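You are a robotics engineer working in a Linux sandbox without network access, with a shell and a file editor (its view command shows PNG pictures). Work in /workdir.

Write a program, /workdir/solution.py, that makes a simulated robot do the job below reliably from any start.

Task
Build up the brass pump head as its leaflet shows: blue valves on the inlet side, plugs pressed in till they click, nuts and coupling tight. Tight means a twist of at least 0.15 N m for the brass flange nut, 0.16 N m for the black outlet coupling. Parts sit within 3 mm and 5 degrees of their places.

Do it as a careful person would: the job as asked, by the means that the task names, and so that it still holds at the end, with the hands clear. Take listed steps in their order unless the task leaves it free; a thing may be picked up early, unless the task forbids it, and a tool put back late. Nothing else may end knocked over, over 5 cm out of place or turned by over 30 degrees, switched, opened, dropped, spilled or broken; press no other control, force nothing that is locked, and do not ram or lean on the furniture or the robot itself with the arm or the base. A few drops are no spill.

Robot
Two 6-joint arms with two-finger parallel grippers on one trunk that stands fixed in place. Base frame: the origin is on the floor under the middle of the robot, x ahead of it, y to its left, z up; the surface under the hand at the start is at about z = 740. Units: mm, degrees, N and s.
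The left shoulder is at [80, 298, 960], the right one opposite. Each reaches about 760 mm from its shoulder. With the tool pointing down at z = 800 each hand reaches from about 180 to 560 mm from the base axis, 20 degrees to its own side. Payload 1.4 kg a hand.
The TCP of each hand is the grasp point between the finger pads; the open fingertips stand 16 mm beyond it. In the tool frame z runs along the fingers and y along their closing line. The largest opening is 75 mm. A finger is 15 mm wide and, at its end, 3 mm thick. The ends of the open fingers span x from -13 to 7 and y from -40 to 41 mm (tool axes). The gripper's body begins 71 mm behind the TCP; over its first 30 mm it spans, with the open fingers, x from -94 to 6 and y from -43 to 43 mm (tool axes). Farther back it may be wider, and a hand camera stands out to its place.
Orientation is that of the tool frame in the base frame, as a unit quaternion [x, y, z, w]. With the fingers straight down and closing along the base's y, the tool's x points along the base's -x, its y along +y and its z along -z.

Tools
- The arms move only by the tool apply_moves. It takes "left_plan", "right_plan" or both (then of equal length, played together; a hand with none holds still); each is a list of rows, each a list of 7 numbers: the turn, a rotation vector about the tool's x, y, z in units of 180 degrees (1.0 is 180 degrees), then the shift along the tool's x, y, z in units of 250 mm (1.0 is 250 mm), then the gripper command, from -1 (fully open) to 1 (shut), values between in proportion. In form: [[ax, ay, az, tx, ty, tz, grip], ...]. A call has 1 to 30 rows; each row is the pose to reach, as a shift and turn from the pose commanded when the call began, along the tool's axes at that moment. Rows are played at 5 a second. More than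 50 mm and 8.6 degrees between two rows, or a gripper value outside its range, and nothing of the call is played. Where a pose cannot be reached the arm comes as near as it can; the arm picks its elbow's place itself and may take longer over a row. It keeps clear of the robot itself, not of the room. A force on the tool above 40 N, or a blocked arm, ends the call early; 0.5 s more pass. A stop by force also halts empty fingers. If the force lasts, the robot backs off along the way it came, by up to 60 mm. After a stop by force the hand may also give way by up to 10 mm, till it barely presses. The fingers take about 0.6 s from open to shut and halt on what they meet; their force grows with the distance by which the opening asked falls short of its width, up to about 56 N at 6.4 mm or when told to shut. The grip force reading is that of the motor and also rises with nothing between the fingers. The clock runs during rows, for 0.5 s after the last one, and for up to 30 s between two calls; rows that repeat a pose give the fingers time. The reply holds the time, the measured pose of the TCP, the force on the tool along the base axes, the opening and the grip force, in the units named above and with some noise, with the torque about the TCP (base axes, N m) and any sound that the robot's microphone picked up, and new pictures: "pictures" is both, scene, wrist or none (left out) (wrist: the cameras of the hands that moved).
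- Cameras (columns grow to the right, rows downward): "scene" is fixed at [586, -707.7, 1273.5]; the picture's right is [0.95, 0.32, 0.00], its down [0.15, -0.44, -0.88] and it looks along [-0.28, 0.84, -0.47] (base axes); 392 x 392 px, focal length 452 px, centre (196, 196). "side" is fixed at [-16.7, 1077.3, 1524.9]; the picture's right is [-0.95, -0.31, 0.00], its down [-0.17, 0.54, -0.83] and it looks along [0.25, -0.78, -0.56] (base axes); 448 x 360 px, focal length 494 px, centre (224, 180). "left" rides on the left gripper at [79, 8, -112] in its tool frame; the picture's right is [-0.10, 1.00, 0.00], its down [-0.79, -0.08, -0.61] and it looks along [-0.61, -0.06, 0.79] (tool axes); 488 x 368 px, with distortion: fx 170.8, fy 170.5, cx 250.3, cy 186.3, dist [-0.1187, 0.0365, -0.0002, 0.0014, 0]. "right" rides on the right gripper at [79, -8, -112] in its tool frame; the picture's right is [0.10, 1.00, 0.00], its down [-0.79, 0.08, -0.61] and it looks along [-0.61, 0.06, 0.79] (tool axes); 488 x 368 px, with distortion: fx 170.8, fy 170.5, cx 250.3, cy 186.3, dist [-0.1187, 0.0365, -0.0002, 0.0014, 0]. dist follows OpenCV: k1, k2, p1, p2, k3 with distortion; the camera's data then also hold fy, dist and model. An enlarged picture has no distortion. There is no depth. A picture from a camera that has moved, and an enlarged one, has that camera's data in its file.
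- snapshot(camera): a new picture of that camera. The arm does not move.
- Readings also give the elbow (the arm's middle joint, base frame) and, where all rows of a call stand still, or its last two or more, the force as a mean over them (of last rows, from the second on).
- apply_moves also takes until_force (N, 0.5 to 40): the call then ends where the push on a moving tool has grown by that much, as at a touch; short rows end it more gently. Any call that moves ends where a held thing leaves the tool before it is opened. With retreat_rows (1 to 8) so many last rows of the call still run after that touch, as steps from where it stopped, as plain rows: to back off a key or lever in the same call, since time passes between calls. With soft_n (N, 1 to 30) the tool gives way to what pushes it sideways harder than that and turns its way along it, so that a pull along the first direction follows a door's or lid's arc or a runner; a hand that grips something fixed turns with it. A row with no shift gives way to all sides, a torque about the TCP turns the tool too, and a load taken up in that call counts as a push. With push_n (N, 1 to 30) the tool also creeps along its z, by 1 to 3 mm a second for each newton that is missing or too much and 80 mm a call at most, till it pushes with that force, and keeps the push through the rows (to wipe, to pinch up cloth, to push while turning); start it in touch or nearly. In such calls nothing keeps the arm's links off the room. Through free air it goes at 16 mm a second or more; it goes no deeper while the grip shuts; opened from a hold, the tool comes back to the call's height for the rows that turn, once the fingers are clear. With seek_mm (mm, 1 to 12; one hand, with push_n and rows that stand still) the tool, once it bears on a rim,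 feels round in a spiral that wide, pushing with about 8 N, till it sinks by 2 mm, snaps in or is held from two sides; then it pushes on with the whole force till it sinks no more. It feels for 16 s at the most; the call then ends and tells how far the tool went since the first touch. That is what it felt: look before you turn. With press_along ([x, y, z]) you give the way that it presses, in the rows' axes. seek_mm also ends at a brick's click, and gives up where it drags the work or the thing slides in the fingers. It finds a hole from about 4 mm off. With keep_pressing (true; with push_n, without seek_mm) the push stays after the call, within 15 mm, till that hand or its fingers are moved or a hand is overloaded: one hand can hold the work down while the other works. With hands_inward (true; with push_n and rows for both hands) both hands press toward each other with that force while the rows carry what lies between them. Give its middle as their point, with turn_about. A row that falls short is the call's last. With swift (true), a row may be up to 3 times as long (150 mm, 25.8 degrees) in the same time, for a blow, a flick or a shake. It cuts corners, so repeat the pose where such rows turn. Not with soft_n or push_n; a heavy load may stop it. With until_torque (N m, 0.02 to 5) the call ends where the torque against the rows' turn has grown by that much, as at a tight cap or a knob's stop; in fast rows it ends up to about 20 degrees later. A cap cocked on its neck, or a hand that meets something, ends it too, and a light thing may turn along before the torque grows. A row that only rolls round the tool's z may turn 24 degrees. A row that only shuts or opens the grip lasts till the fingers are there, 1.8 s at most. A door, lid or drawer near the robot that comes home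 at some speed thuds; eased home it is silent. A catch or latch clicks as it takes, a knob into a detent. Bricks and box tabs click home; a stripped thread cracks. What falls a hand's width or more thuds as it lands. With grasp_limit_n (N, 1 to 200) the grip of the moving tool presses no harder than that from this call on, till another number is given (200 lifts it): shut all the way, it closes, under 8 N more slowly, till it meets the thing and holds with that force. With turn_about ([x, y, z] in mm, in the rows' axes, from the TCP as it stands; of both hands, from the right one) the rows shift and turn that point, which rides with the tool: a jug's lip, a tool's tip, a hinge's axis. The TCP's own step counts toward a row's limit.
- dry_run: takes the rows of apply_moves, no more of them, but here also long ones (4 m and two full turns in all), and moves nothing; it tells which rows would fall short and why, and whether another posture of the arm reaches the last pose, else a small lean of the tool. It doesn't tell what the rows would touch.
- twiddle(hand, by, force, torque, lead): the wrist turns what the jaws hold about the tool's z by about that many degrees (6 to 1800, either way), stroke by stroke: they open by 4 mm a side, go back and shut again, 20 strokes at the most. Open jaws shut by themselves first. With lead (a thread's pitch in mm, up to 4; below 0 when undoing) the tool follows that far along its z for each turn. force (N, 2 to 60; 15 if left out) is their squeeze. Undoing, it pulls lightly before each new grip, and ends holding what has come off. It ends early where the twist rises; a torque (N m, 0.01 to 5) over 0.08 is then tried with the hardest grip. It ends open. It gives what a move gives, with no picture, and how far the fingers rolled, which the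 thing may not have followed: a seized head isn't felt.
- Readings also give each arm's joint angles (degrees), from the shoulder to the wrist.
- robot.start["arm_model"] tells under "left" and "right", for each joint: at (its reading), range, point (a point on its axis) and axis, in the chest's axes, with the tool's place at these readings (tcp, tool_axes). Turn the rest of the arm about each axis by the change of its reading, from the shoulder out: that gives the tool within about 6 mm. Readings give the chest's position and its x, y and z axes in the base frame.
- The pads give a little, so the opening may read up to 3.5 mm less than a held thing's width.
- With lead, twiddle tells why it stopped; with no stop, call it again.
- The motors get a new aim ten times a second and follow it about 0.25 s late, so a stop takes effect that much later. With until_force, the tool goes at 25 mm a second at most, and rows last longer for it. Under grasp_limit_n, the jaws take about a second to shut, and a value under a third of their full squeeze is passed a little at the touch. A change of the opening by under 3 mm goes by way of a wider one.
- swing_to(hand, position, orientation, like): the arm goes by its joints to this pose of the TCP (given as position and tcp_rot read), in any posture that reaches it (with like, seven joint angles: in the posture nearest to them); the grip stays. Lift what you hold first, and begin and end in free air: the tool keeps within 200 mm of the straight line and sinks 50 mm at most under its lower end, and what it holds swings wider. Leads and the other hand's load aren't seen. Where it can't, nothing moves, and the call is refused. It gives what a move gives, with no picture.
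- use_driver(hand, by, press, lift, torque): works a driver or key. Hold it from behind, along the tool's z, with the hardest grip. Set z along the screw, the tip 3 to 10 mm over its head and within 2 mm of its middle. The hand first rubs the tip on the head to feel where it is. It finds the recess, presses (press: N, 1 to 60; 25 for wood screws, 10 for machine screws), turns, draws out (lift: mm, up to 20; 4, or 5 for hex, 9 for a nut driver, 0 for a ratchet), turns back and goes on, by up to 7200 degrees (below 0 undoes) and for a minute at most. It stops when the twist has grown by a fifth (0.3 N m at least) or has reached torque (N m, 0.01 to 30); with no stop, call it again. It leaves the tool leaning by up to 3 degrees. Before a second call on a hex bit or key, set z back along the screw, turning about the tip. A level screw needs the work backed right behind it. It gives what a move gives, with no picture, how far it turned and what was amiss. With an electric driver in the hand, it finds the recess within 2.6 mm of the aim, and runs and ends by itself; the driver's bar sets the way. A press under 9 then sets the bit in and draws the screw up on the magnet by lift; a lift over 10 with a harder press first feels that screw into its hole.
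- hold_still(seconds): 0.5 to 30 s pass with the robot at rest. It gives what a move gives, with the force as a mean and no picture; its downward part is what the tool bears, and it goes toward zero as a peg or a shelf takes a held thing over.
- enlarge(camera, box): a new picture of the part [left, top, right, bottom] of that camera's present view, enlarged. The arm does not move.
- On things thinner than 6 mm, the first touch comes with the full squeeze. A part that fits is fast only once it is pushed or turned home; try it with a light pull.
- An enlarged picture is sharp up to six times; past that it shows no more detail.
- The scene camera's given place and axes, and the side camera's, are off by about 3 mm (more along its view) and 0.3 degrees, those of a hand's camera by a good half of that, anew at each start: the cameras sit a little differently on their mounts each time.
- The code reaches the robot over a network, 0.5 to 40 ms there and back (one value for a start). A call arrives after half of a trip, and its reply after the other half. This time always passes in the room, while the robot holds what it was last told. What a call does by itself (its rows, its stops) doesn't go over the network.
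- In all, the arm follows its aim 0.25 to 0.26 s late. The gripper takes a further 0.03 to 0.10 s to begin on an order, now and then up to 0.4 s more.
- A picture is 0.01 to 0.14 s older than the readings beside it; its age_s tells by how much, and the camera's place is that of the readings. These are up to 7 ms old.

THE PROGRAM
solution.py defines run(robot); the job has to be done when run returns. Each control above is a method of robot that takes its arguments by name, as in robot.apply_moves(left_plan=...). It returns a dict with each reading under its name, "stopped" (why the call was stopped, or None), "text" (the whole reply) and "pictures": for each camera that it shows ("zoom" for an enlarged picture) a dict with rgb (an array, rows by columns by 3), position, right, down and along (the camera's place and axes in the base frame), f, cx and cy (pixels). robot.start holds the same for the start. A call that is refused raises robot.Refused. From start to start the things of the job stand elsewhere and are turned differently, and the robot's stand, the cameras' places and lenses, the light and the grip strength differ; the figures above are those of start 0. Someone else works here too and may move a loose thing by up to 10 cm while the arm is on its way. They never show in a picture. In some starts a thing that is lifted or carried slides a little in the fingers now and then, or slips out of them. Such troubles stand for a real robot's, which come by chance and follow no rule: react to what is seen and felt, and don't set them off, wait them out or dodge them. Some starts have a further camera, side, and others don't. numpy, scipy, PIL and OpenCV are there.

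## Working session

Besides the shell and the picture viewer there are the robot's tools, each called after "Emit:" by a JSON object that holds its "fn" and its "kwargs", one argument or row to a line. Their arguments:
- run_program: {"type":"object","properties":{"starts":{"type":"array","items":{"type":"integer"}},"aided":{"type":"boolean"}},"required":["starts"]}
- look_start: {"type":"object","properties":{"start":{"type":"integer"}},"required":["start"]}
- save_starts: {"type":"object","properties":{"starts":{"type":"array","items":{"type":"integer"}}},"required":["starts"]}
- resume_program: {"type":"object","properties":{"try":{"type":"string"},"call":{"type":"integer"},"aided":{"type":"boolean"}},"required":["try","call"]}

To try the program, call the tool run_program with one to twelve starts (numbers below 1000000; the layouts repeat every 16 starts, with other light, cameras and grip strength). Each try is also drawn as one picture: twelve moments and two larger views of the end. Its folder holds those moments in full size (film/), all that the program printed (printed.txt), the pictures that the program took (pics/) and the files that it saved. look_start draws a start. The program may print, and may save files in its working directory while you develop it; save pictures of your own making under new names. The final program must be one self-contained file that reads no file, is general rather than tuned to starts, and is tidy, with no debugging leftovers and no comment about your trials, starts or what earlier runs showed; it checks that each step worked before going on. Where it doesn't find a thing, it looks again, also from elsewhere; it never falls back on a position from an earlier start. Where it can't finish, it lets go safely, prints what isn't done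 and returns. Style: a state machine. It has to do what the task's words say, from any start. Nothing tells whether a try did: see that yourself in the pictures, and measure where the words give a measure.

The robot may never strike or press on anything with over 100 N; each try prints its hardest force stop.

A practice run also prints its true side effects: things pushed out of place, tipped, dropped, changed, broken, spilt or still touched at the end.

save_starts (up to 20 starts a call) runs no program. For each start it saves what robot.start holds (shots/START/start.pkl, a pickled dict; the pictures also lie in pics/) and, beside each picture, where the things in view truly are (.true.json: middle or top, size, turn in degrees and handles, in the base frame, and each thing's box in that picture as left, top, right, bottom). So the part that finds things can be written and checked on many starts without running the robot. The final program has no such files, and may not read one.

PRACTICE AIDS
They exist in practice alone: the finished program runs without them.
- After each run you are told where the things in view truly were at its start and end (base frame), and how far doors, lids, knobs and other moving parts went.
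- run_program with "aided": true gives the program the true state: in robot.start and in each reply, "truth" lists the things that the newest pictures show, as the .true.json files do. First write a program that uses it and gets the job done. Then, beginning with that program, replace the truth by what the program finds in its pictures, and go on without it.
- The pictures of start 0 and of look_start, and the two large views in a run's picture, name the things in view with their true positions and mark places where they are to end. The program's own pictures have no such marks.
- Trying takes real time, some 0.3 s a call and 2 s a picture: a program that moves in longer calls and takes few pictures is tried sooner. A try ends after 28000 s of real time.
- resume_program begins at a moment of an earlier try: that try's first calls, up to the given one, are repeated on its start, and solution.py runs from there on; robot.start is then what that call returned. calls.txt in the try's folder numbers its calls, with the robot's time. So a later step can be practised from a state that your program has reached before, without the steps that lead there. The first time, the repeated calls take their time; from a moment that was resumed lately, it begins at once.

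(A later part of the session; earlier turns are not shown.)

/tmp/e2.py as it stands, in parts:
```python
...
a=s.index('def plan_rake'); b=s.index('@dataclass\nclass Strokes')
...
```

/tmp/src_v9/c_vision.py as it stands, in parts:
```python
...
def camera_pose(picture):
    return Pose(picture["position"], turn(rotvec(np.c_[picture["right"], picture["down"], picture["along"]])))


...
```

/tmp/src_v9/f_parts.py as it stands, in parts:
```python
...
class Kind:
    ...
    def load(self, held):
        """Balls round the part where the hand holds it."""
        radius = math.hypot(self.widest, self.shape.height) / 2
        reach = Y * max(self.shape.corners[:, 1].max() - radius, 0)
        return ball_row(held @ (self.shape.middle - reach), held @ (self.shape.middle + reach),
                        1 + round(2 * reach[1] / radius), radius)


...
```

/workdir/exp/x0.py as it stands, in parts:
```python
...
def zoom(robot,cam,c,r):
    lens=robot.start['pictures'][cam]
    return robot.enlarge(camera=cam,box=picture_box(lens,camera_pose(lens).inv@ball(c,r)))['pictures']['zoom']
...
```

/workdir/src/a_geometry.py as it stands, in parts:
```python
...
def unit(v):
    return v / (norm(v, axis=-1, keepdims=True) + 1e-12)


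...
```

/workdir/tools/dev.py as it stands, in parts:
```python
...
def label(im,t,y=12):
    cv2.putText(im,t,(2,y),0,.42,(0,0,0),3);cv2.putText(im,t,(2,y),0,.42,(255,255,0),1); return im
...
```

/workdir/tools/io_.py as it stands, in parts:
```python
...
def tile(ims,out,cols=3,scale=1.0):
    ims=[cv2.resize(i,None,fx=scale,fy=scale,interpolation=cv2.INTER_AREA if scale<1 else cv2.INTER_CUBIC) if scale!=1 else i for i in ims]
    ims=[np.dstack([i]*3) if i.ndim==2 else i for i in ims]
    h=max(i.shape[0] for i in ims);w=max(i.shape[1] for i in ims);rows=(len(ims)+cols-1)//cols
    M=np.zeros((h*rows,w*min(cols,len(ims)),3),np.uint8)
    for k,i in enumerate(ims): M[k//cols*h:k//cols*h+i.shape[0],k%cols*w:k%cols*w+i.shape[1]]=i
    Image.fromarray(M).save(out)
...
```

```bash
cd /workdir && ls runs/028_start140/pics | wc -l; ls runs/028_start140/pics | tail -5; cat tools/dev.py; cat tools/hook.py
```

```text
568
981_zoom.png
982_zoom.json
982_zoom.png
983_zoom.json
983_zoom.png
import sys,glob,os,time
sys.path.insert(0,'/workdir/tools')
from io_ import *
for _f in sorted(glob.glob('/workdir/src/[a-y]_*.py')): exec(compile(open(_f).read(),_f,'exec'))
def draw(view,items,im=None,scale=1):
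    im=view.rgb.astype(np.uint8).copy() if im is None else im
    if scale!=1: im=cv2.resize(im,None,fx=scale,fy=scale,interpolation=cv2.INTER_CUBIC)
    for shape,pose,col in items:
        pts,pix,n,s=visible_edges(view,shape,pose)
        for p,nn in zip(pix,n):
            t=np.array([nn[1],-nn[0]])*.7
            a=((p-t+.5)*scale-.5)*16;b=((p+t+.5)*scale-.5)*16
            cv2.line(im,(int(a[0]),int(a[1])),(int(b[0]),int(b[1])),col,1,cv2.LINE_AA,4)
    return im
def label(im,t,y=12):
    cv2.putText(im,t,(2,y),0,.42,(0,0,0),3);cv2.putText(im,t,(2,y),0,.42,(255,255,0),1); return im
PAL=np.array([[0,110,0],[70,110,160],[220,170,0],[255,0,0],[0,0,255],[0,0,0],[200,200,200],[150,70,30],[0,0,0]],np.float32)
def stuffim(view):
    s=view.stuff.copy(); s[...,STEEL]-=s[...,BLACK]*.7
    im=np.clip(s@PAL,0,255); im[view.hidden>0]=im[view.hidden>0]*.5+[60,0,60]; return im.astype(np.uint8)
def twdeg(t): return np.r_[t[:3],np.degrees(t[3:])]
def oldrun(d):
    """pictures of exp runs matched with their log entries"""
    st,LOG=pickle.load(open(d+'/log.pkl','rb')); fs=sorted(glob.glob(d+'/pics/*zoom.png')); out=[]; last=st; hist=[]
    for l in LOG:
        if 'left_position' in l['rep']: last=l['rep']; hist.append(l)
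        if l['name']=='enlarge': out.append(dict(file=fs[len(out)],cam=l['kw']['camera'],rep=last,move=hist[-1] if hist else None))
    return st,out
def getrun(name):
    """log of a run, and a dict: call number -> picture file"""
    d=glob.glob('/workdir/runs/'+name+'*')[0] if not os.path.isdir('/workdir/runs/'+name) else '/workdir/runs/'+name
    st,LOG,FITS=pickle.load(open(d+'/log.pkl','rb')); fs=sorted(glob.glob(d+'/pics/*zoom.png'),key=lambda f:int(os.path.basename(f).split('_')[0]))
    Zs=[l['n'] for l in LOG if l['name']=='enlarge']
    return st,LOG,FITS,dict(zip(Zs,fs[len(fs)-len(Zs):]))
def truth(s):
    T=json.load(open(glob.glob(f'/workdir/shots/{s%16}/pics/*scene.true.json')[0])); return T if isinstance(T,list) else T['things']
def note(*a): pass

class Fake:
    class Refused(Exception): pass
    def __init__(s,st): s.start=dict(st,pictures={c:dict(p,rgb=np.zeros(p['rgb'],np.uint8)) for c,p in st['pictures'].items()})
def getjob(name,call=None):
    """a Job restored from the snapshot at (or last before) a call"""
    if 'Job' not in globals(): exec(compile(open('/workdir/src/z_main.py').read(),'/workdir/src/z_main.py','exec'),globals())
    st,SN=pickle.load(open('/workdir/runs/'+name+'/snaps.pkl','rb')); S=SN[min(SN) if call is None else max(k for k in SN if k<=call)]
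    j=Job(Fake(st)); b=j.bench=Bench(Pose(*S['head'])); b.parts=[Part(KINDS[k],Pose(p,R),s) for k,p,R,s in S['parts']]
    b.clear=np.unpackbits(S['clear']).reshape(b.clear.shape)>0; b._chart(); left=[(KINDS[k],p) for k,p in S['steps']]
    if len(left)>10 or call:
        j.done=[Step(s.kind,s.place,Pose()) for s in j.steps[:[(s.kind,s.place) for s in j.steps].index(left[0])]]; b.build_up((s.kind,s.place) for s in j.done)
    b.bare=np.unpackbits(S.get('bare',S['clear'])).reshape(b.clear.shape)>0
    j.steps=[Step(*s) for s in left]; j.arm=j.arms[S['arm']]
    for a,d in zip(j.arms,S['arms']):
        a.q,a.aim,a.opening,a.width=d['q'],d['aim'],d['opening'],d['width']; c=a.calibration; c.state,c.covariance,c.seen_at=d['state'],d['cov'],d['seen']
    return j
exec(compile(open('/workdir/src/z_main.py').read(),'/workdir/src/z_main.py','exec'))
np.set_printoptions(precision=2,suppress=True,linewidth=200)
def getview(r,n,w=75):
    st,LOG,FITS,F=getrun(r); l=LOG[n-1]; v=View(dict(l['rep']['pictures']['zoom'],rgb=np.array(Image.open(F[n]).convert('RGB'))),gettint(r,l['kw']['camera']),Pose(*l['cam'][:2]),l['cam'][2])
    m=Pose((79,8 if l['kw']['camera']=='left' else -8,-112),turn(rotvec(np.array([[-.1,1,0],[-.79,-.08,-.61],[-.61,-.06,.79]] if l['kw']['camera']=='left' else [[.1,1,0],[-.79,.08,-.61],[-.61,.06,.79]]).T)))
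    for g in gripper_pieces(w): v.hide(m.inv@g,2.)
    v.mount=m
    return v
def mapim(j):
    b=j.bench; im=np.zeros(b.clear.shape+(3,),np.uint8); im[b.clear]=(0,110,0); im[b.to_low<0]=(150,150,150); im[b.to_tall<0]=(200,60,60)
    for sh,p in b.things()[1:]:
        for s in sh.solids: cv2.polylines(im,[cv2.convexHull(np.rint((b.head.inv@p@s.corners-GRID[0,0])[:,:2]/CELL).astype(np.int32))],True,(255,255,0))
    return np.ascontiguousarray(im[::-1])

_T={}
def gettint(r,cam):
    if (r,cam) not in _T:
        f=glob.glob(f'/workdir/runs/{r}*/pics/000_{cam}.png'); _T[r,cam]=mat_hue(hues(np.array(Image.open(f[0]).convert('RGB')))) if f else MAT_HUE
    return _T[r,cam]
import functools
getrun=functools.lru_cache(4)(getrun)
# ---- development hook (not in the final program)
import pickle, time, traceback, base64, zlib
np.set_printoptions(precision=2, suppress=True, linewidth=200)
LOG=[]; FITS=[]; NOTES=[]; SNAPS={}; STATE=dict(t=0)
def note(*a):
    NOTES.append(f"[{len(LOG)} {STATE['t']:.0f}s] "+' '.join(f'{x:.2f}' if isinstance(x,(float,np.floating)) else ' '.join(str(x).split()).replace('[ ','[').replace(' ]',']') if isinstance(x,np.ndarray) else str(x) for x in a))
def twdeg(t): return np.r_[t[:3],np.degrees(t[3:])]
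def peek(robot,c,r=45,cam='scene'):
    lens=robot.start['pictures'].get(cam); b=lens and picture_box(lens,camera_pose(lens).inv@ball(c,r))
    return b and robot.enlarge(camera=cam,box=b)['pictures']['zoom']
class Rec:
    def __init__(s, robot):
        s.r=robot; s.start=robot.start; s.Refused=robot.Refused
        if RESUME:
            pics={c:dict(p,rgb=np.zeros(p['rgb'],np.uint8)) for c,p in RESUME['start']['pictures'].items()}
            s.start={**RESUME['start'],**{k:v for k,v in robot.start.items() if k!='arm_model'},'pictures':pics}
    def __getattr__(s, name):
        def f(**kw):
            t0=time.time()
            try: rep=getattr(s.r,name)(**kw)
            except s.Refused as e: note('   >> refused',name,e); raise
            d={k:v for k,v in rep.items() if k!='pictures'}; STATE['t']=rep.get('t',STATE['t'])
            d['pictures']={c:{a:b for a,b in p.items() if a!='rgb'} for c,p in rep.get('pictures',{}).items()}
            LOG.append(dict(n=len(LOG)+1,name=name,kw=kw,rep=d,dt=time.time()-t0))
            extra=[l for l in rep['text'].split('\n') if not l.startswith(('t:','left_','right_','chest','left joints allow','right joints allow'))]
            if extra and name not in('enlarge','snapshot','dry_run'): note('   >>',name,' | '.join(extra))
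            return rep
        return f
_View_init=View.__init__
def _vi(s,*a,**k): _View_init(s,*a,**k); s.n=len(LOG); LOG[-1]['cam']=(s.pose.p,s.pose.R,s.doubt)
View.__init__=_vi
_fit_edges=fit_edges
def fit_edges(view,shape,start,prior,covariance,*a,**k):
    f=_fit_edges(view,shape,start,prior,covariance,*a,**k)
    name=next((n for n,v in globals().items() if v is shape),'HEAD')
    old=[i for i in range(max(0,len(FITS)-8),len(FITS)) if FITS[i]['n']==view.n and FITS[i]['name']==name]
    if old and FITS[old[0]]['support']>=f.support: return f
    if old: FITS.pop(old[0])
    FITS.append(dict(n=view.n,name=name,pix=visible_edges(view,shape,f.pose)[1].astype(np.float32),support=f.support,count=f.count,pose=(f.pose.p,f.pose.R),prior=(prior.p,prior.R),cov=covariance,cam=(view.pose.p,view.pose.R),hidden=cv2.imencode('.png',view.hidden)[1]))
    return f
def _wrap(owner,name,after):
    old=getattr(owner,name) if owner else globals()[name]
    def new(*a,**k): r=old(*a,**k); after(r,*a); return r
    setattr(owner,name,new) if owner else globals().__setitem__(name,new)
_wrap(None,'identify',lambda p,v,pt,h,ks:note('  identify',p.kind.name,p.score,p.middle.round(1),'tilt',round(p.pose.tilt/DEG),'heading',round(p.heading/DEG)) if p.score>.45 and (STATE.get('state')!='survey' or p.score<.66 and p.score>.5 or p.pose.tilt>.03 and p.score>.5) else 0)
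_wrap(None,'plan_pick',lambda p,*a:note('  plan',*((p.arm.side,p.cost,np.degrees(p.arm.calibration.joints(p.tool)).round(),'lean',round(180-p.tool.tilt/DEG)) if p else (None,))))
_wrap(None,'plan_drag',lambda p,*a:note('  dragplan',*((p.arm.side,p.cost,np.degrees(p.arm.calibration.joints(p.tool)).round(),p.tool@HEEL,p.track[-1]) if p else (None,))))
_learn=Arm.learn
def _l(s,v,f,pl):
    t=s.tool; _learn(s,v,f,pl)
    if norm(s.tool.p-t.p)>1.2 and STATE.get('state')!='survey' or f.support<.6: note('  sight',f.support,f.count,s.tool.p-t.p)
Arm.learn=_l
def _snap(j):
    b=j.bench
    SNAPS[len(LOG)]=dict(head=(b.head.p,b.head.R),parts=[(KINDS.index(p.kind),p.pose.p,p.pose.R,p.score) for p in b.parts],clear=np.packbits(b.clear),steps=[(KINDS.index(s.kind),s.place) for s in j.steps],poses=[s.pose and (s.pose.p,s.pose.R) for s in j.steps],bare=np.packbits(b.bare),tints=[a.tint for a in j.arms],arm=j.arms.index(j.arm),
        arms=[dict(q=a.q,aim=a.aim,opening=a.opening,width=a.width,state=a.calibration.state.copy(),cov=a.calibration.covariance.copy(),seen=a.calibration.seen_at) for a in j.arms],state=STATE['state'])
def _restore(j):
    S=RESUME; b=j.bench=Bench(Pose(*S['head'])); b.parts=[Part(KINDS[k],Pose(p,R),s) for k,p,R,s in S['parts']]
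    b.clear=np.unpackbits(S['clear']).reshape(b.clear.shape)>0; b._chart(); left=[(KINDS[k],p) for k,p in S['steps']]
    j.done=[Step(s.kind,s.place,Pose()) for s in j.steps if (s.kind,s.place) not in left]; b.build_up((s.kind,s.place) for s in j.done)
    b.bare=np.unpackbits(S.get('bare',S['clear'])).reshape(b.clear.shape)>0
    for a,t in zip(j.arms,S.get('tints',())): a.tint=t
    j.steps=[Step(*s,p and Pose(*p)) for s,p in zip(left,S.get('poses',[None]*30))]; j.arm=j.arms[S['arm']]
    for a,d in zip(j.arms,S['arms']):
        a.q,a.aim,a.opening,a.width=d['q'],d['aim'],d['opening'],d['width']; c=a.calibration; c.state,c.covariance,c.seen_at=d['state'],d['cov'],d['seen']
    return State[S['state'].upper()]
def _state(name):
    old=getattr(Job,name)
    def new(j):
        if name=='find_head' and RESUME: return _restore(j)
        STATE['state']=name; STATE['job']=j
        if name in('choose','grasp','drag','recover','engage') and j.bench: _snap(j)
        if STATE['t']>globals().get("CAP",2900) and name!='finish': note('TIME CAP'); return State.FINISH
        if name not in('screw','regrip','align','insert','release','check'): note(name.upper(),*((j.kind.name,j.step.place) if name=='choose' and j.steps else ()))
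        try: r=old(j)
        except (Mishap,j.robot.Refused) as e: note('MISHAP',e); raise
        if name=='survey': note('  parts',[sum(p.kind is k for p in j.bench.parts) for k in KINDS],j.bench.head.p)
        return r
    setattr(Job,name,new)
for _s in State: _state(_s.name.lower())
_run=run
def run(robot):
    robot=Rec(robot); t0=time.time(); c0=time.process_time()
    try: _run(robot)
    except BaseException: print(traceback.format_exc()[-1200:]); note(traceback.format_exc())
    finally:
        st={k:v for k,v in robot.start.items() if k!='pictures'}; st['pictures']={c:dict(p,rgb=np.shape(p['rgb'])) for c,p in robot.start['pictures'].items()}
        pickle.dump((st,LOG,FITS),open('log.pkl','wb')); pickle.dump((st,SNAPS),open('snaps.pkl','wb')); open('notes.txt','w').write('\n'.join(NOTES)+'\n')
        print(f"calls {len(LOG)} sim {STATE['t']:.0f} real {time.time()-t0:.0f} cpu {time.process_time()-c0:.0f}")
```

```bash
cd /workdir && ls runs/028_start140/pics | head -12; cat runs/028_start140/pics/983_zoom.json; grep -c enlarge runs/028_start140/calls.txt; cat > tools/raw.py <<'EOF'
"""./py tools/raw.py RUN a b [OUT cols size]: list (and tile) the raw pictures of calls a..b"""
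from dev import *
d='runs/'+sys.argv[1]; calls=[l.split() for l in open(d+'/calls.txt') if l[0].isdigit()]
E=[c for c in calls if c[3]=='enlarge']; fs=sorted(glob.glob(d+'/pics/*zoom.png'),key=lambda f:int(os.path.basename(f).split('_')[0]))
print(len(E),len(fs)); ims=[]
want=lambda n: n in map(int,sys.argv[2].split(',')) if ',' in sys.argv[2] else int(sys.argv[2])<=n<=int(sys.argv[3])
for c,f in zip(E[::-1],fs[::-1]):
    if not want(int(c[0])): continue
    J=json.load(open(f[:-3]+'json')); J=J.get('camera',J) if isinstance(J.get('camera'),dict) else J; im=np.array(Image.open(f).convert('RGB'))
    P=camera_pose(J); r=P.R@unit(np.array([(im.shape[1]/2-J['cx'])/J['f'],(im.shape[0]/2-J['cy'])/J['f'],1])); t=(745-P.p[2])/r[2]
    s=f"{c[0]} {c[1]}s at {(P.p+t*r)[:2].round()} w {im.shape[1]/J['f']*t:.0f}"
    if len(sys.argv)>4:
        k=int(sys.argv[6])/max(im.shape[:2]); ims.append(label(cv2.resize(((im/255.)**.75*255).astype(np.uint8),None,fx=k,fy=k,interpolation=cv2.INTER_AREA),s))
    else: ims.append(s+' '+os.path.basename(f)+' cam '+str(P.p.round()))
tile(ims[::-1],f'view/{sys.argv[4]}.png',int(sys.argv[5])) if len(sys.argv)>4 else print('\n'.join(ims[::-1]))
EOF
./py tools/raw.py 028_start140 690 830
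```

```text
000_left.json
000_left.png
000_right.json
000_right.png
000_scene.json
000_scene.png
000_side.json
000_side.png
001_scene.json
001_scene.png
002_zoom.json
002_zoom.png
{"position": [207.7, 306.4, 1068.2], "right": [0.0927, 0.9954, -0.0275], "down": [0.7786, -0.0553, 0.6251], "along": [0.6207, -0.0793, -0.78], "f": 909.9, "cx": -359.8, "cy": 694.3, "age_s": 0.045}279
279 279
692 1134.0s at [413.  24.] w 239 752_zoom.png cam [294. -50. 974.]
710 1163.4s at [411.  28.] w 243 770_zoom.png cam [302. -58. 978.]
714 1173.2s at [ 271. -250.] w 311 775_zoom.png cam [ 230. -343.  885.]
715 1173.3s at [ 238. -258.] w 304 776_zoom.png cam [ 231. -343.  885.]
716 1173.8s at [ 277. -232.] w 121 777_zoom.png cam [ 231. -343.  885.]
721 1181.5s at [ 290. -177.] w 103 782_zoom.png cam [ 250. -349.  886.]
723 1184.4s at [478.  68.] w 284 784_zoom.png cam [353. -76. 958.]
725 1186.7s at [493.  86.] w 301 786_zoom.png cam [350. -77. 932.]
734 1200.5s at [477.  65.] w 257 795_zoom.png cam [353. -77. 958.]
737 1205.5s at [410.  76.] w 245 798_zoom.png cam [466. -97. 957.]
769 1283.8s at [372.  72.] w 265 831_zoom.png cam [508. -71. 926.]
801 1360.3s at [370.  75.] w 271 864_zoom.png cam [507. -71. 922.]
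815 1386.9s at [409.  40.] w 425 879_zoom.png cam [ 202. -102. 1055.]
816 1387.3s at [261.  -1.] w 573 880_zoom.png cam [ 202. -102. 1055.]
817 1387.4s at [205. 126.] w 189 881_zoom.png cam [ 202. -102. 1055.]
819 1390.5s at [422.  67.] w 444 883_zoom.png cam [ 343. -130. 1024.]
820 1390.8s at [531. -15.] w 565 884_zoom.png cam [ 343. -130. 1024.]
822 1392.9s at [410.  26.] w 500 886_zoom.png cam [ 370. -229. 1039.]
823 1393.2s at [ 527. -182.] w 559 887_zoom.png cam [ 370. -229. 1039.]
824 1393.4s at [ 461. -285.] w 140 888_zoom.png cam [ 370. -229. 1039.]
825 1394.3s at [ 432. -209.] w 131 889_zoom.png cam [ 370. -229. 1039.]
827 1397.6s at [409.  71.] w 349 891_zoom.png cam [ 214. -215. 1066.]
828 1397.9s at [ 263. -178.] w 574 892_zoom.png cam [ 214. -215. 1066.]
829 1398.0s at [ 208. -275.] w 144 893_zoom.png cam [ 214. -215. 1066.]
830 1398.8s at [ 405. -211.] w 181 894_zoom.png cam [ 214. -215. 1066.]
```

```bash
cd /workdir && ./py tools/raw.py 028_start140 440 830 r140 8 240 | head -3; ./py tools/raw.py 028_start140 440 715 | cut -c1-70
```

```text
279 279
279 279
441 631.2s at [511. -28.] w 320 490_zoom.png cam [ 468. -135.  865.]
442 631.4s at [515. -13.] w 127 491_zoom.png cam [ 468. -135.  865.]
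446 638.2s at [546.  70.] w 106 495_zoom.png cam [ 466. -134.  864.]
451 644.9s at [391.  31.] w 440 501_zoom.png cam [ 292.  -81. 1054.]
452 645.4s at [369.   6.] w 572 502_zoom.png cam [ 292.  -82. 1055.]
455 649.0s at [570.  70.] w 332 505_zoom.png cam [475. -33. 844.]
456 649.2s at [576.  70.] w 136 506_zoom.png cam [475. -33. 844.]
460 655.5s at [685. 186.] w 123 510_zoom.png cam [473. -29. 842.]
462 658.0s at [464. 115.] w 375 512_zoom.png cam [280. -92. 916.]
464 660.5s at [502. 155.] w 426 514_zoom.png cam [282. -92. 892.]
470 669.0s at [452.  95.] w 322 520_zoom.png cam [284. -90. 918.]
473 674.7s at [359.  66.] w 228 523_zoom.png cam [405. -81. 974.]
505 754.1s at [324.  68.] w 253 557_zoom.png cam [441. -58. 940.]
537 831.9s at [322.  71.] w 256 591_zoom.png cam [441. -60. 936.]
552 866.9s at [ 266. -174.] w 337 607_zoom.png cam [260. -72. 889.]
553 867.1s at [ 266. -201.] w 133 608_zoom.png cam [260. -73. 889.]
557 873.6s at [ 269. -265.] w 111 612_zoom.png cam [258. -71. 890.]
559 877.2s at [439. 110.] w 283 614_zoom.png cam [277. 220. 959.]
561 879.7s at [448. 103.] w 293 616_zoom.png cam [279. 221. 936.]
570 893.6s at [429. 111.] w 253 626_zoom.png cam [282. 219. 960.]
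573 898.6s at [409. 168.] w 222 629_zoom.png cam [307. 126. 991.]
605 979.7s at [404. 193.] w 243 662_zoom.png cam [341.  90. 961.]
637 1059.0s at [405. 194.] w 244 696_zoom.png cam [342.  90. 957.]
689 1128.6s at [405. 119.] w 239 749_zoom.png cam [316. 222. 977.]
692 1134.0s at [413.  24.] w 239 752_zoom.png cam [294. -50. 974.]
710 1163.4s at [411.  28.] w 243 770_zoom.png cam [302. -58. 978.]
714 1173.2s at [ 271. -250.] w 311 775_zoom.png cam [ 230. -343.  885.
715 1173.3s at [ 238. -258.] w 304 776_zoom.png cam [ 231. -343.  885.
```

View /workdir/view/r140.png

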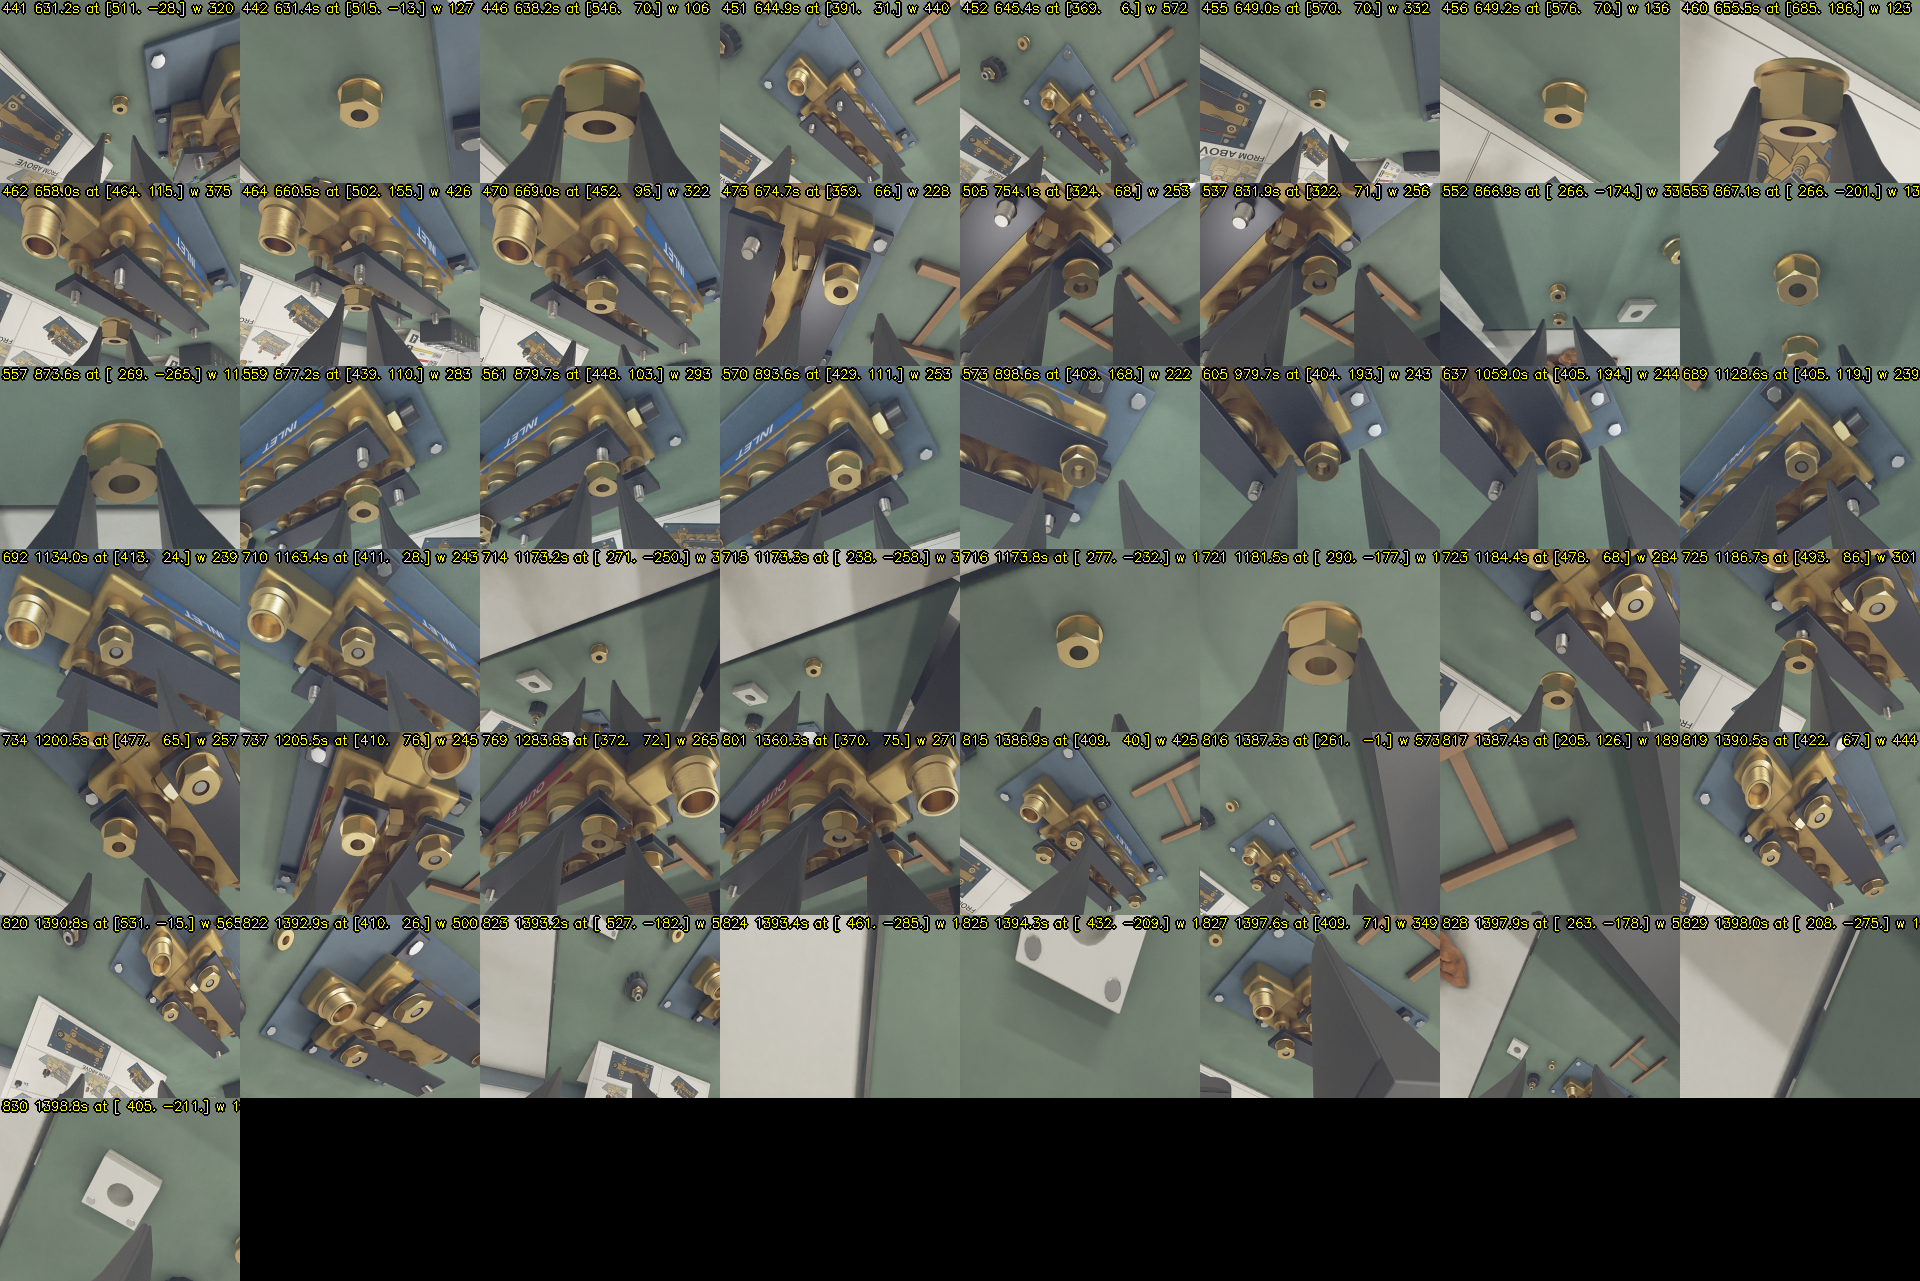

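```bash
cd /workdir && ./py tools/raw.py 028_start152 880 1071 r152 10 190 | head -3; ./py tools/raw.py 028_start152 880 1071 | cut -c1-70 | awk 'NR%2==0' | head -50
```

```text
255 255
894 1381.3s at [807.  80.] w 390 957_zoom.png cam [478.  42. 881.]
948 1470.2s at [708. -64.] w 231 1013_zoom.png cam [ 668. -155.  796.]
951 1478.6s at [669. -43.] w 190 1016_zoom.png cam [589. -55. 774.]
953 1479.8s at [715.  50.] w 144 1018_zoom.png cam [590. -55. 774.]
957 1486.7s at [527.  64.] w 489 1022_zoom.png cam [ 452. -161. 1005.]
959 1487.2s at [684. -55.] w 185 1024_zoom.png cam [ 452. -161. 1005.]
963 1494.7s at [715. -56.] w 100 1028_zoom.png cam [ 660. -150.  796.]
966 1503.5s at [693. -97.] w 92 1031_zoom.png cam [589. -56. 774.]
968 1505.8s at [676. -44.] w 78 1033_zoom.png cam [590. -56. 774.]
977 1525.8s at [613. -88.] w 528 1042_zoom.png cam [ 401. -178. 1004.]
979 1526.8s at [ 556. -176.] w 143 1044_zoom.png cam [ 401. -178. 1004
983 1535.8s at [732. -93.] w 112 1048_zoom.png cam [ 708. -170.  798.]
985 1538.0s at [731. -65.] w 93 1050_zoom.png cam [ 708. -170.  798.]
989 1545.1s at [670. -69.] w 523 1054_zoom.png cam [ 460. -157. 1006.]
993 1554.2s at [739. -77.] w 240 1059_zoom.png cam [ 706. -172.  793.]
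995 1555.1s at [730. -67.] w 90 1061_zoom.png cam [ 706. -172.  794.]
999 1562.1s at [675. -67.] w 528 1065_zoom.png cam [ 461. -156. 1007.]
1003 1571.1s at [738. -77.] w 242 1069_zoom.png cam [ 705. -172.  794.
1005 1572.4s at [730. -67.] w 90 1071_zoom.png cam [ 706. -172.  794.]
1014 1593.1s at [ 621. -104.] w 529 1080_zoom.png cam [ 407. -187. 100
1018 1603.3s at [728. -72.] w 230 1084_zoom.png cam [ 698. -164.  790.
1020 1603.7s at [724. -62.] w 91 1086_zoom.png cam [ 699. -164.  790.]
1024 1610.4s at [670. -63.] w 533 1090_zoom.png cam [ 458. -152. 1003.
1028 1618.3s at [726. -74.] w 227 1094_zoom.png cam [ 694. -166.  786.
1030 1618.8s at [722. -65.] w 89 1096_zoom.png cam [ 695. -166.  786.]
1034 1625.4s at [670. -63.] w 536 1100_zoom.png cam [ 457. -154. 1004.
1038 1634.2s at [726. -75.] w 227 1105_zoom.png cam [ 694. -166.  785.
1040 1635.2s at [708.  54.] w 690 1107_zoom.png cam [ 695. -166.  786.
1044 1641.9s at [532.  69.] w 493 1111_zoom.png cam [ 457. -154. 1005.
1046 1642.5s at [685. -54.] w 185 1113_zoom.png cam [ 457. -154. 1005.
1050 1651.3s at [721. -97.] w 111 1117_zoom.png cam [ 695. -166.  786.
1052 1652.7s at [722. -65.] w 89 1119_zoom.png cam [ 695. -166.  786.]
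1056 1660.1s at [677. -60.] w 529 1123_zoom.png cam [ 459. -153. 1007.
1060 1669.5s at [726. -73.] w 230 1127_zoom.png cam [ 693. -166.  785.
1062 1670.4s at [709.  69.] w 736 1129_zoom.png cam [ 694. -166.  785.
1066 1677.4s at [531.  69.] w 493 1133_zoom.png cam [ 456. -154. 1004.
1068 1678.0s at [685. -54.] w 184 1135_zoom.png cam [ 456. -154. 1004.
```

View /workdir/view/r152.png

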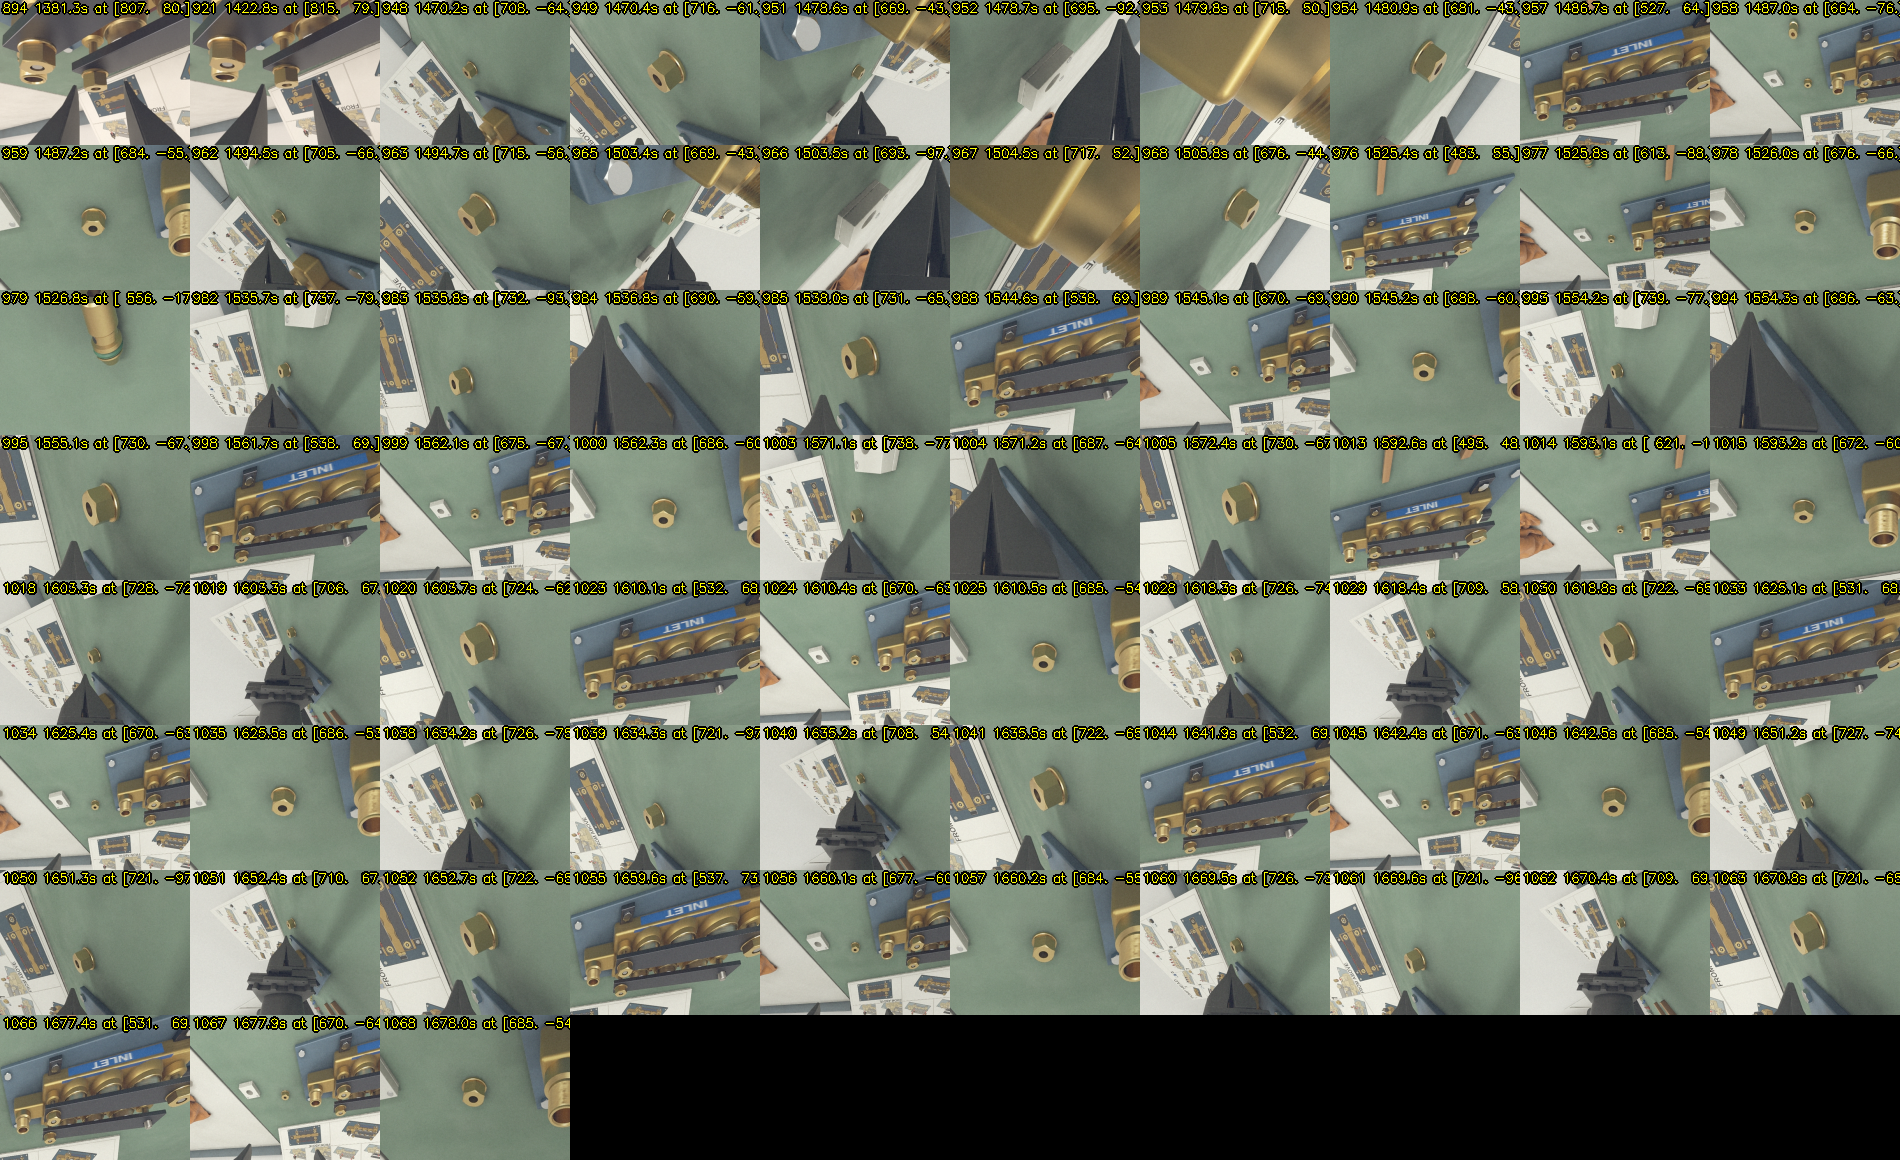

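```bash
cd /workdir && cat src/f_parts.py src/e_room.py; sed -n 1,112p src/c_vision.py; ls -t exp | head -3; cat exp/$(ls -t exp | head -1)
```

```text
# ----------------------------------------------------------------------------------------------
# The parts, the leaflet's steps, and telling one part from another
# ----------------------------------------------------------------------------------------------


@dataclass(eq=False)
class Kind:
    name: str
    shape: Shape
    stuffs: tuple    # what it mostly looks like
    width: float     # between the pads
    tip: float       # the fingertips stay this far above its base
    sides: int       # from how many directions it can be gripped
    rim: float       # height of its base over the mat where it meets the head,
    entered: float   # where it is safely in,
    seat: float      # and where it is home
    places: list
    weight: float = 0.0
    twist: float = 0.0    # N m at which it is tight, if it is screwed on
    pitch: float = 0.0

    @property
    def widest(self):
        return np.ptp(self.shape.corners[:, 0])

    @property
    def toppling(self):
        """The tilt from which the part falls over rather than back on its base."""
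        corners = self.shape.corners
        return math.atan2(corners[corners[:, 2] < 1, 0].max(), 0.6 * self.shape.height)

    def load(self, held):
        """Balls round the part where the hand holds it."""
        radius = math.hypot(self.widest, self.shape.height) / 2
        reach = Y * max(self.shape.corners[:, 1].max() - radius, 0)
        return ball_row(held @ (self.shape.middle - reach), held @ (self.shape.middle + reach),
                        1 + round(2 * reach[1] / radius), radius)


ROUND = 24
BLUE_VALVES = Kind("blue valve", BLUE_VALVE, (BLUE,), 14, 17, ROUND, 56, 43, 34, PORTS[:3])
RED_VALVES = Kind("red valve", RED_VALVE, (RED,), 14, 17, ROUND, 56, 43, 34, PORTS[3:])
PLUGS = Kind("plug", PLUG, (STEEL,), 28, 11.5, ROUND, 56, 52, 48, PORTS, 0.6)
COVERS = Kind("cover", COVER, (STEEL, PLATE), 30, 0, 2, 88.5, 74, 68, [(-ROW_X, 0), (ROW_X, 0)], 3.3)
NUTS = Kind("nut", NUT, (BRASS,), 19, 4.5, 6, 88.5, 83.5, 76, STUDS, 0.2, 0.15, 1.25)
JETTERS = Kind("jetter", JETTER, (BRASS,), 16, 16, ROUND, 75.3, 66, 58, [OUTLET])
COUPLINGS = Kind("coupling", COUPLING, (STEEL,), 36, 12, ROUND, 75.3, 67.5, 61.5, [OUTLET], 0.5, 0.16, 1.5)
KINDS = [BLUE_VALVES, RED_VALVES, PLUGS, COVERS, NUTS, JETTERS, COUPLINGS]    # in the leaflet's order


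@dataclass(eq=False)
class Part:
    kind: Kind
    pose: Pose
    score: float = 1.0

    @property
    def middle(self):
        return self.pose @ self.kind.shape.middle

    @property
    def upright(self):
        return self.pose.up[2] > 0.95

    @property
    def lying(self):
        return abs(self.pose.up[2]) < 0.5 and self.kind is not COVERS

    @property
    def heading(self):
        axis = self.pose.up if self.lying else self.pose.R[:, 0]
        return math.atan2(axis[1], axis[0])

    def doubt(self, shift, angle):
        """Covariance of a part at rest whose place is unsure by shift and whose heading by angle."""
        pivot = Pose(self.middle) @ spin(Z, self.heading)
        if self.kind is COVERS:
            return spread_about(self.pose, pivot, [shift, shift, 1.5], [0.7, 0.7 + self.pose.tilt / (4 * DEG), angle])
        if self.lying:
            return spread_about(self.pose, pivot, [shift, shift, 1], [10, 4, angle])
        return spread([shift, shift, 0.3], [0.1, 0.1, angle if self.kind is NUTS else 1])


def resting_parts(kind, point, heading):
    """The ways in which a part may rest at a point, each with a handicap for being less usual."""
    if kind is COVERS:
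        for height, axis, tilt in ((16, X, 0), (4, X, 0), (12, Y, -30), (12, Y, 30), (13, X, -5), (13, X, 5)):
            place = Pose([*point[:2], MAT_Z + height]) @ spin(Z, heading) @ spin(axis, tilt * DEG)
            yield Part(kind, place @ Pose(-kind.shape.middle)), 0.005 * (tilt != 0)
        return
    for yaw, tilt, handicap in [(0, 0, 0), (0, 180, 0.05)] + [(yaw, 90, 0.04) for yaw in range(0, 360, 60)]:
        pose = Pose(point) @ spin(Z, yaw * DEG) @ spin(Y, tilt * DEG) @ Pose(-kind.shape.middle)
        yield Part(kind, pose.shifted(Z * (MAT_Z - (pose @ kind.shape.corners)[:, 2].min()))), handicap


def match(view, part, shift, angle):
    """The part moved onto its picture and scored by colours and edges, and how unlikely that move is."""
    shape, prior, covariance = part.kind.shape, view.pose.inv @ part.pose, part.doubt(shift, angle)
    fit = fit_edges(view, shape, fit_colours(view, shape, prior, covariance, 5, 80)[0], prior, covariance)
    colours = colour_scores(view, fit.pose, np.zeros((1, 6)), *probes(shape, fit.pose))[0]
    score = (colours + fit.support) / 2 * (fit.count >= 40)
    return Part(part.kind, view.pose @ fit.pose, score), surprise(prior, covariance, fit.pose)


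def identify(view, point, heading, kinds):
    """The part that best explains what a picture shows at a point."""
    rated = []
    for kind in kinds:
        for guess, handicap in resting_parts(kind, point, heading):
            part, unlikely = match(view, guess, 6, 5 if kind is COVERS else 25)
            rated.append((part.score - handicap - 0.008 * unlikely * (kind is COVERS), part))
    return max(rated, key=lambda pair: pair[0])[1]
# ----------------------------------------------------------------------------------------------
# The robot's own body: its stand as a shape, and an arm as a cloud of balls (x, y, z, radius)
# ----------------------------------------------------------------------------------------------

STAND_FRONT = 163.0
STAND = Shape([box(BLACK, -65, STAND_FRONT, -436, 436, 804, 857), Round(BLACK, 857, 1500, 45)]
              + [Round(BLACK, 857, 1020, 65, at=(60, y)) for y in (-300, 300)])


def ball_row(a, b, count, radius):
    return np.c_[np.linspace(a, b, count), np.full(count, radius)]


FINGER_BALLS = np.concatenate([
    ball_row((7 - r, r, z), (back + r, r, z), count, r)
    for z, back, r, count in ((14.5, -8, 1.5, 4), (10.5, -12, 1.8, 5), (6, -17, 2.3, 5), (1, -22, 2.7, 5),
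                              (-5, -28, 3.2, 6), (-12, -35, 4, 6), (-21, -45, 5.2, 6), (-32, -58, 7, 6),
                              (-45, -74, 9.5, 6), (-62, -96, 11, 6))])
HAND_BALLS = np.concatenate(
    [ball_row((-8, y, -85), (-80, y, -85), 4, 15) for y in (-29, 0, 29)]
    + [ball_row((-44, 0, -115), (-44, 0, -180), 3, 34), ball_row((0, 0, -122), (66, 0, -126), 5, 10),
       ball_row((88, -6, -126), (88, 6, -126), 2, 15)])
NO_LOAD = np.zeros((0, 4))


def hand_balls(width):
    return np.concatenate([(FINGER_BALLS + [0, width / 2, 0, 0]) * [1, side, 1, 1] for side in (-1, 1)] + [HAND_BALLS])


def arm_balls(arm, q, width, load=NO_LOAD):
    """Centres for each of a stack of postures, and radii; load has more balls in the tool's frame."""
    hand = np.r_[hand_balls(width), load]
    _, axes, points = arm.chain.frames(q)
    links = np.concatenate([np.linspace(points[:, ELBOW], points[:, PITCH], 6, axis=1),
                            (points[:, SIDE] - 52 * axes[:, SIDE])[:, None]], 1)
    return np.concatenate([arm.calibration.pose(q) @ hand[:, :3], links], 1), np.r_[hand[:, 3], [42] * 7]


def allowed(arm, q, width):
    """Which postures the robot lets its hand take so near the stand; it goes by its readings."""
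    hand = hand_balls(width)
    return STAND.gaps(arm.chain.pose(q) @ hand[:, :3], hand[:, 3] * np.where(hand[:, 3] < 12, 1.55, 1)).min(1) > 3.5
# ----------------------------------------------------------------------------------------------
# Seeing: colours are sorted into stuffs, and shapes are fitted first to those, then to edges
# ----------------------------------------------------------------------------------------------

MAT_HUE = np.array([0.13, 0.0, 4.7])


def above(value, limit, softness):
    return 0.5 + 0.5 * np.tanh((value - limit) / softness)


def hues(rgb):
    """How green, how warm and how light each pixel is."""
    r, g, b = np.moveaxis(np.log(cv2.GaussianBlur(np.asarray(rgb, np.float32), (0, 0), 1.0) + 8), 2, 0)
    return np.dstack([g - (r + b) / 2, (r - b) / 2, g])


def mat_hue(hue, guess=MAT_HUE, reaches=((0.07, 0.2), (0.04, 0.1), (0.03, 0.05))):
    """How the green mat looks among these hues; it serves as the white balance."""
    for reach in reaches:
        near = (abs(hue - guess)[..., :2] < reach).all(-1)
        guess = np.median(hue[near], 0) if near.mean() > 0.025 else guess
    return guess


def camera_pose(picture):
    return Pose(picture["position"], turn(rotvec(np.c_[picture["right"], picture["down"], picture["along"]])))


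def picture_box(lens, points, least=0.0):
    """The box in a camera's plain picture round points given in its frame; None if it shows none."""
    points = points[unit(points)[:, 2] > 0.45]
    if not len(points):
        return None
    flat = points[:, :2] / points[:, 2:]
    k1, k2 = lens.get("dist", (0, 0))[:2]
    square = (flat ** 2).sum(1, keepdims=True)
    pixels = flat * (1 + k1 * square + k2 * square ** 2) * lens["f"] + (lens["cx"], lens["cy"])
    middle, half = (pixels.max(0) + pixels.min(0)) / 2, np.maximum(np.ptp(pixels, axis=0), least) / 2
    low, high = np.maximum(middle - half, 0), np.minimum(middle + half, lens["rgb"].shape[1::-1])
    return np.r_[low, high].tolist() if (high - low > 10).all() else None


class View:
    """An undistorted picture; pose is where its camera is believed to be, doubt the covariance."""

    def __init__(self, picture, tint, pose=None, doubt=spread(3, 0.3)):
        self.pose, self.doubt = camera_pose(picture) if pose is None else pose, doubt
        self.f, self.centre = picture["f"], np.array([picture["cx"], picture["cy"]]) - 0.5
        self.rgb = np.asarray(picture["rgb"], np.float32)
        self.size = np.array(self.rgb.shape[1::-1])
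        self.tone = np.log(cv2.GaussianBlur(self.rgb, (0, 0), 0.7) + 60)
        self.hidden, self.screens = np.zeros(self.rgb.shape[:2], np.uint8), []
        self.stuff = self._sort_colours(tint)

    def _sort_colours(self, tint):
        """How well each pixel suits each stuff; tint is the hue that the mat has in this camera."""
        hue = hues(self.rgb)
        green, warm, light = np.moveaxis(hue - mat_hue(hue, tint, [(0.03, 0.05)]) + MAT_HUE * X, 2, 0)
        greenish = above(green, 0.07, 0.02)
        cool, hot = above(-warm, 0.085, 0.03), above(warm, 0.11, 0.04)
        blue, red = above(-warm, 0.25, 0.05), above(-green, 0.14, 0.05) * hot
        yellow = above(green, 0.1 * warm, 0.03)
        paint = above(green, 0.65 * warm, 0.03) * above(warm, 0.35, 0.05) * above(light, 0.1, 0.1)
        plate, grey = cool * (1 - blue) * above(green, -0.025, 0.02), (1 - greenish) * (1 - hot)
        dark = np.maximum(grey * (1 - plate) * above(-light, -0.6, 0.15), (1 - hot) * above(-light, 0.7, 0.12))
        return np.dstack([greenish * (1 - cool) * (1 - hot), plate, hot * yellow * (1 - paint), red, blue,
                          dark * (1 - blue), grey * above(warm, -0.12, 0.03), hot * (1 - yellow) * (1 - red),
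                          np.zeros_like(light)]).astype(np.float32)

    def expect(self, place, covariance):
        """Where a thing should be in the camera's frame, with the camera's doubt added to its own."""
        pose = self.pose.inv @ place
        return pose, covariance + pose.inv.adjoint @ self.doubt @ pose.inv.adjoint.T

    def pixels(self, points):
        """Pixels of points given in the camera's frame."""
        return points[..., :2] / np.maximum(points[..., 2:], 1.0) * self.f + self.centre

    def rays(self, pixels):
        flat = (pixels - self.centre) / self.f
        return unit(np.concatenate([flat, np.ones_like(flat[..., :1])], -1))

    def on_level(self, pixels, z):
        """The points at height z that these pixels show."""
        rays = self.rays(np.asarray(pixels, float)) @ self.pose.R.T
        return self.pose.p + rays * (z - self.pose.p[2]) / np.minimum(rays[..., 2:], -1e-3)

    def hide(self, corners, margin=3.0):
        """Leaves out what a convex body (in the camera's frame) covers."""
        hull = cv2.convexHull(np.clip(self.pixels(corners), -8000, 8000).astype(np.int32))
        cv2.fillConvexPoly(self.hidden, hull, 1)
        width = round(2 * margin * self.f / max(corners[:, 2].max(), 100.0))
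        cv2.polylines(self.hidden, [hull], True, 1, max(1, width))

    def unscreened(self, points):
        """Which points (in the camera's frame) lie behind none of the shapes put up as screens."""
        free = np.ones(len(points), bool)
        for shape, place in self.screens:
            camera = place.inv @ self.pose
            free &= shape.cast(camera.p, unit(points) @ camera.R.T)[0] > norm(points, axis=1) - 0.8
        return free

    def index(self, pixels, border=0):
        """Row and column of pixels, and whether the picture shows them."""
        at = np.rint(pixels).astype(int)
        inside = ((at >= border) & (at < self.size - border)).all(-1)
        at = np.clip(at, 0, self.size - 1)
        return at[..., 1], at[..., 0], inside & (self.hidden[at[..., 1], at[..., 0]] == 0)


@dataclass
x12.py
x11.py
x10.py
CAP=330
_init=Job.__init__
def _i(j,r):
    _init(j,r); j.steps=[s for s in j.steps if s.kind is NUTS]
Job.__init__=_i
_FULL=Shape(HEAD.solids+[s.moved(np.r_[p,k.seat]) for k in (COVERS,NUTS) for p in k.places for s in k.shape.solids])
_things=Bench.things
def _t(b,but=None):
    r=_things(b,but); r[1]=(_FULL,b.head); return r
Bench.things=_t
_plans=Job.plans
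def _p(j,parts):
    if not hasattr(j,'far'): j.far=max(parts,key=lambda p:p.middle[0]).middle
    part=min(parts,key=lambda p:norm(p.middle-j.far),default=None)
    if part: j.far=part.middle
    for p in _plans(j,[part] if part else []):
        if p and p.track is not None: note('  rake',p.cost,np.degrees(p.arm.calibration.joints(p.tool)).round(),180-p.tool.tilt/DEG,p.track[-1])
        yield p
Job.plans=_p
def _c(j): print('got it'); return None
Job.carry=_c
```

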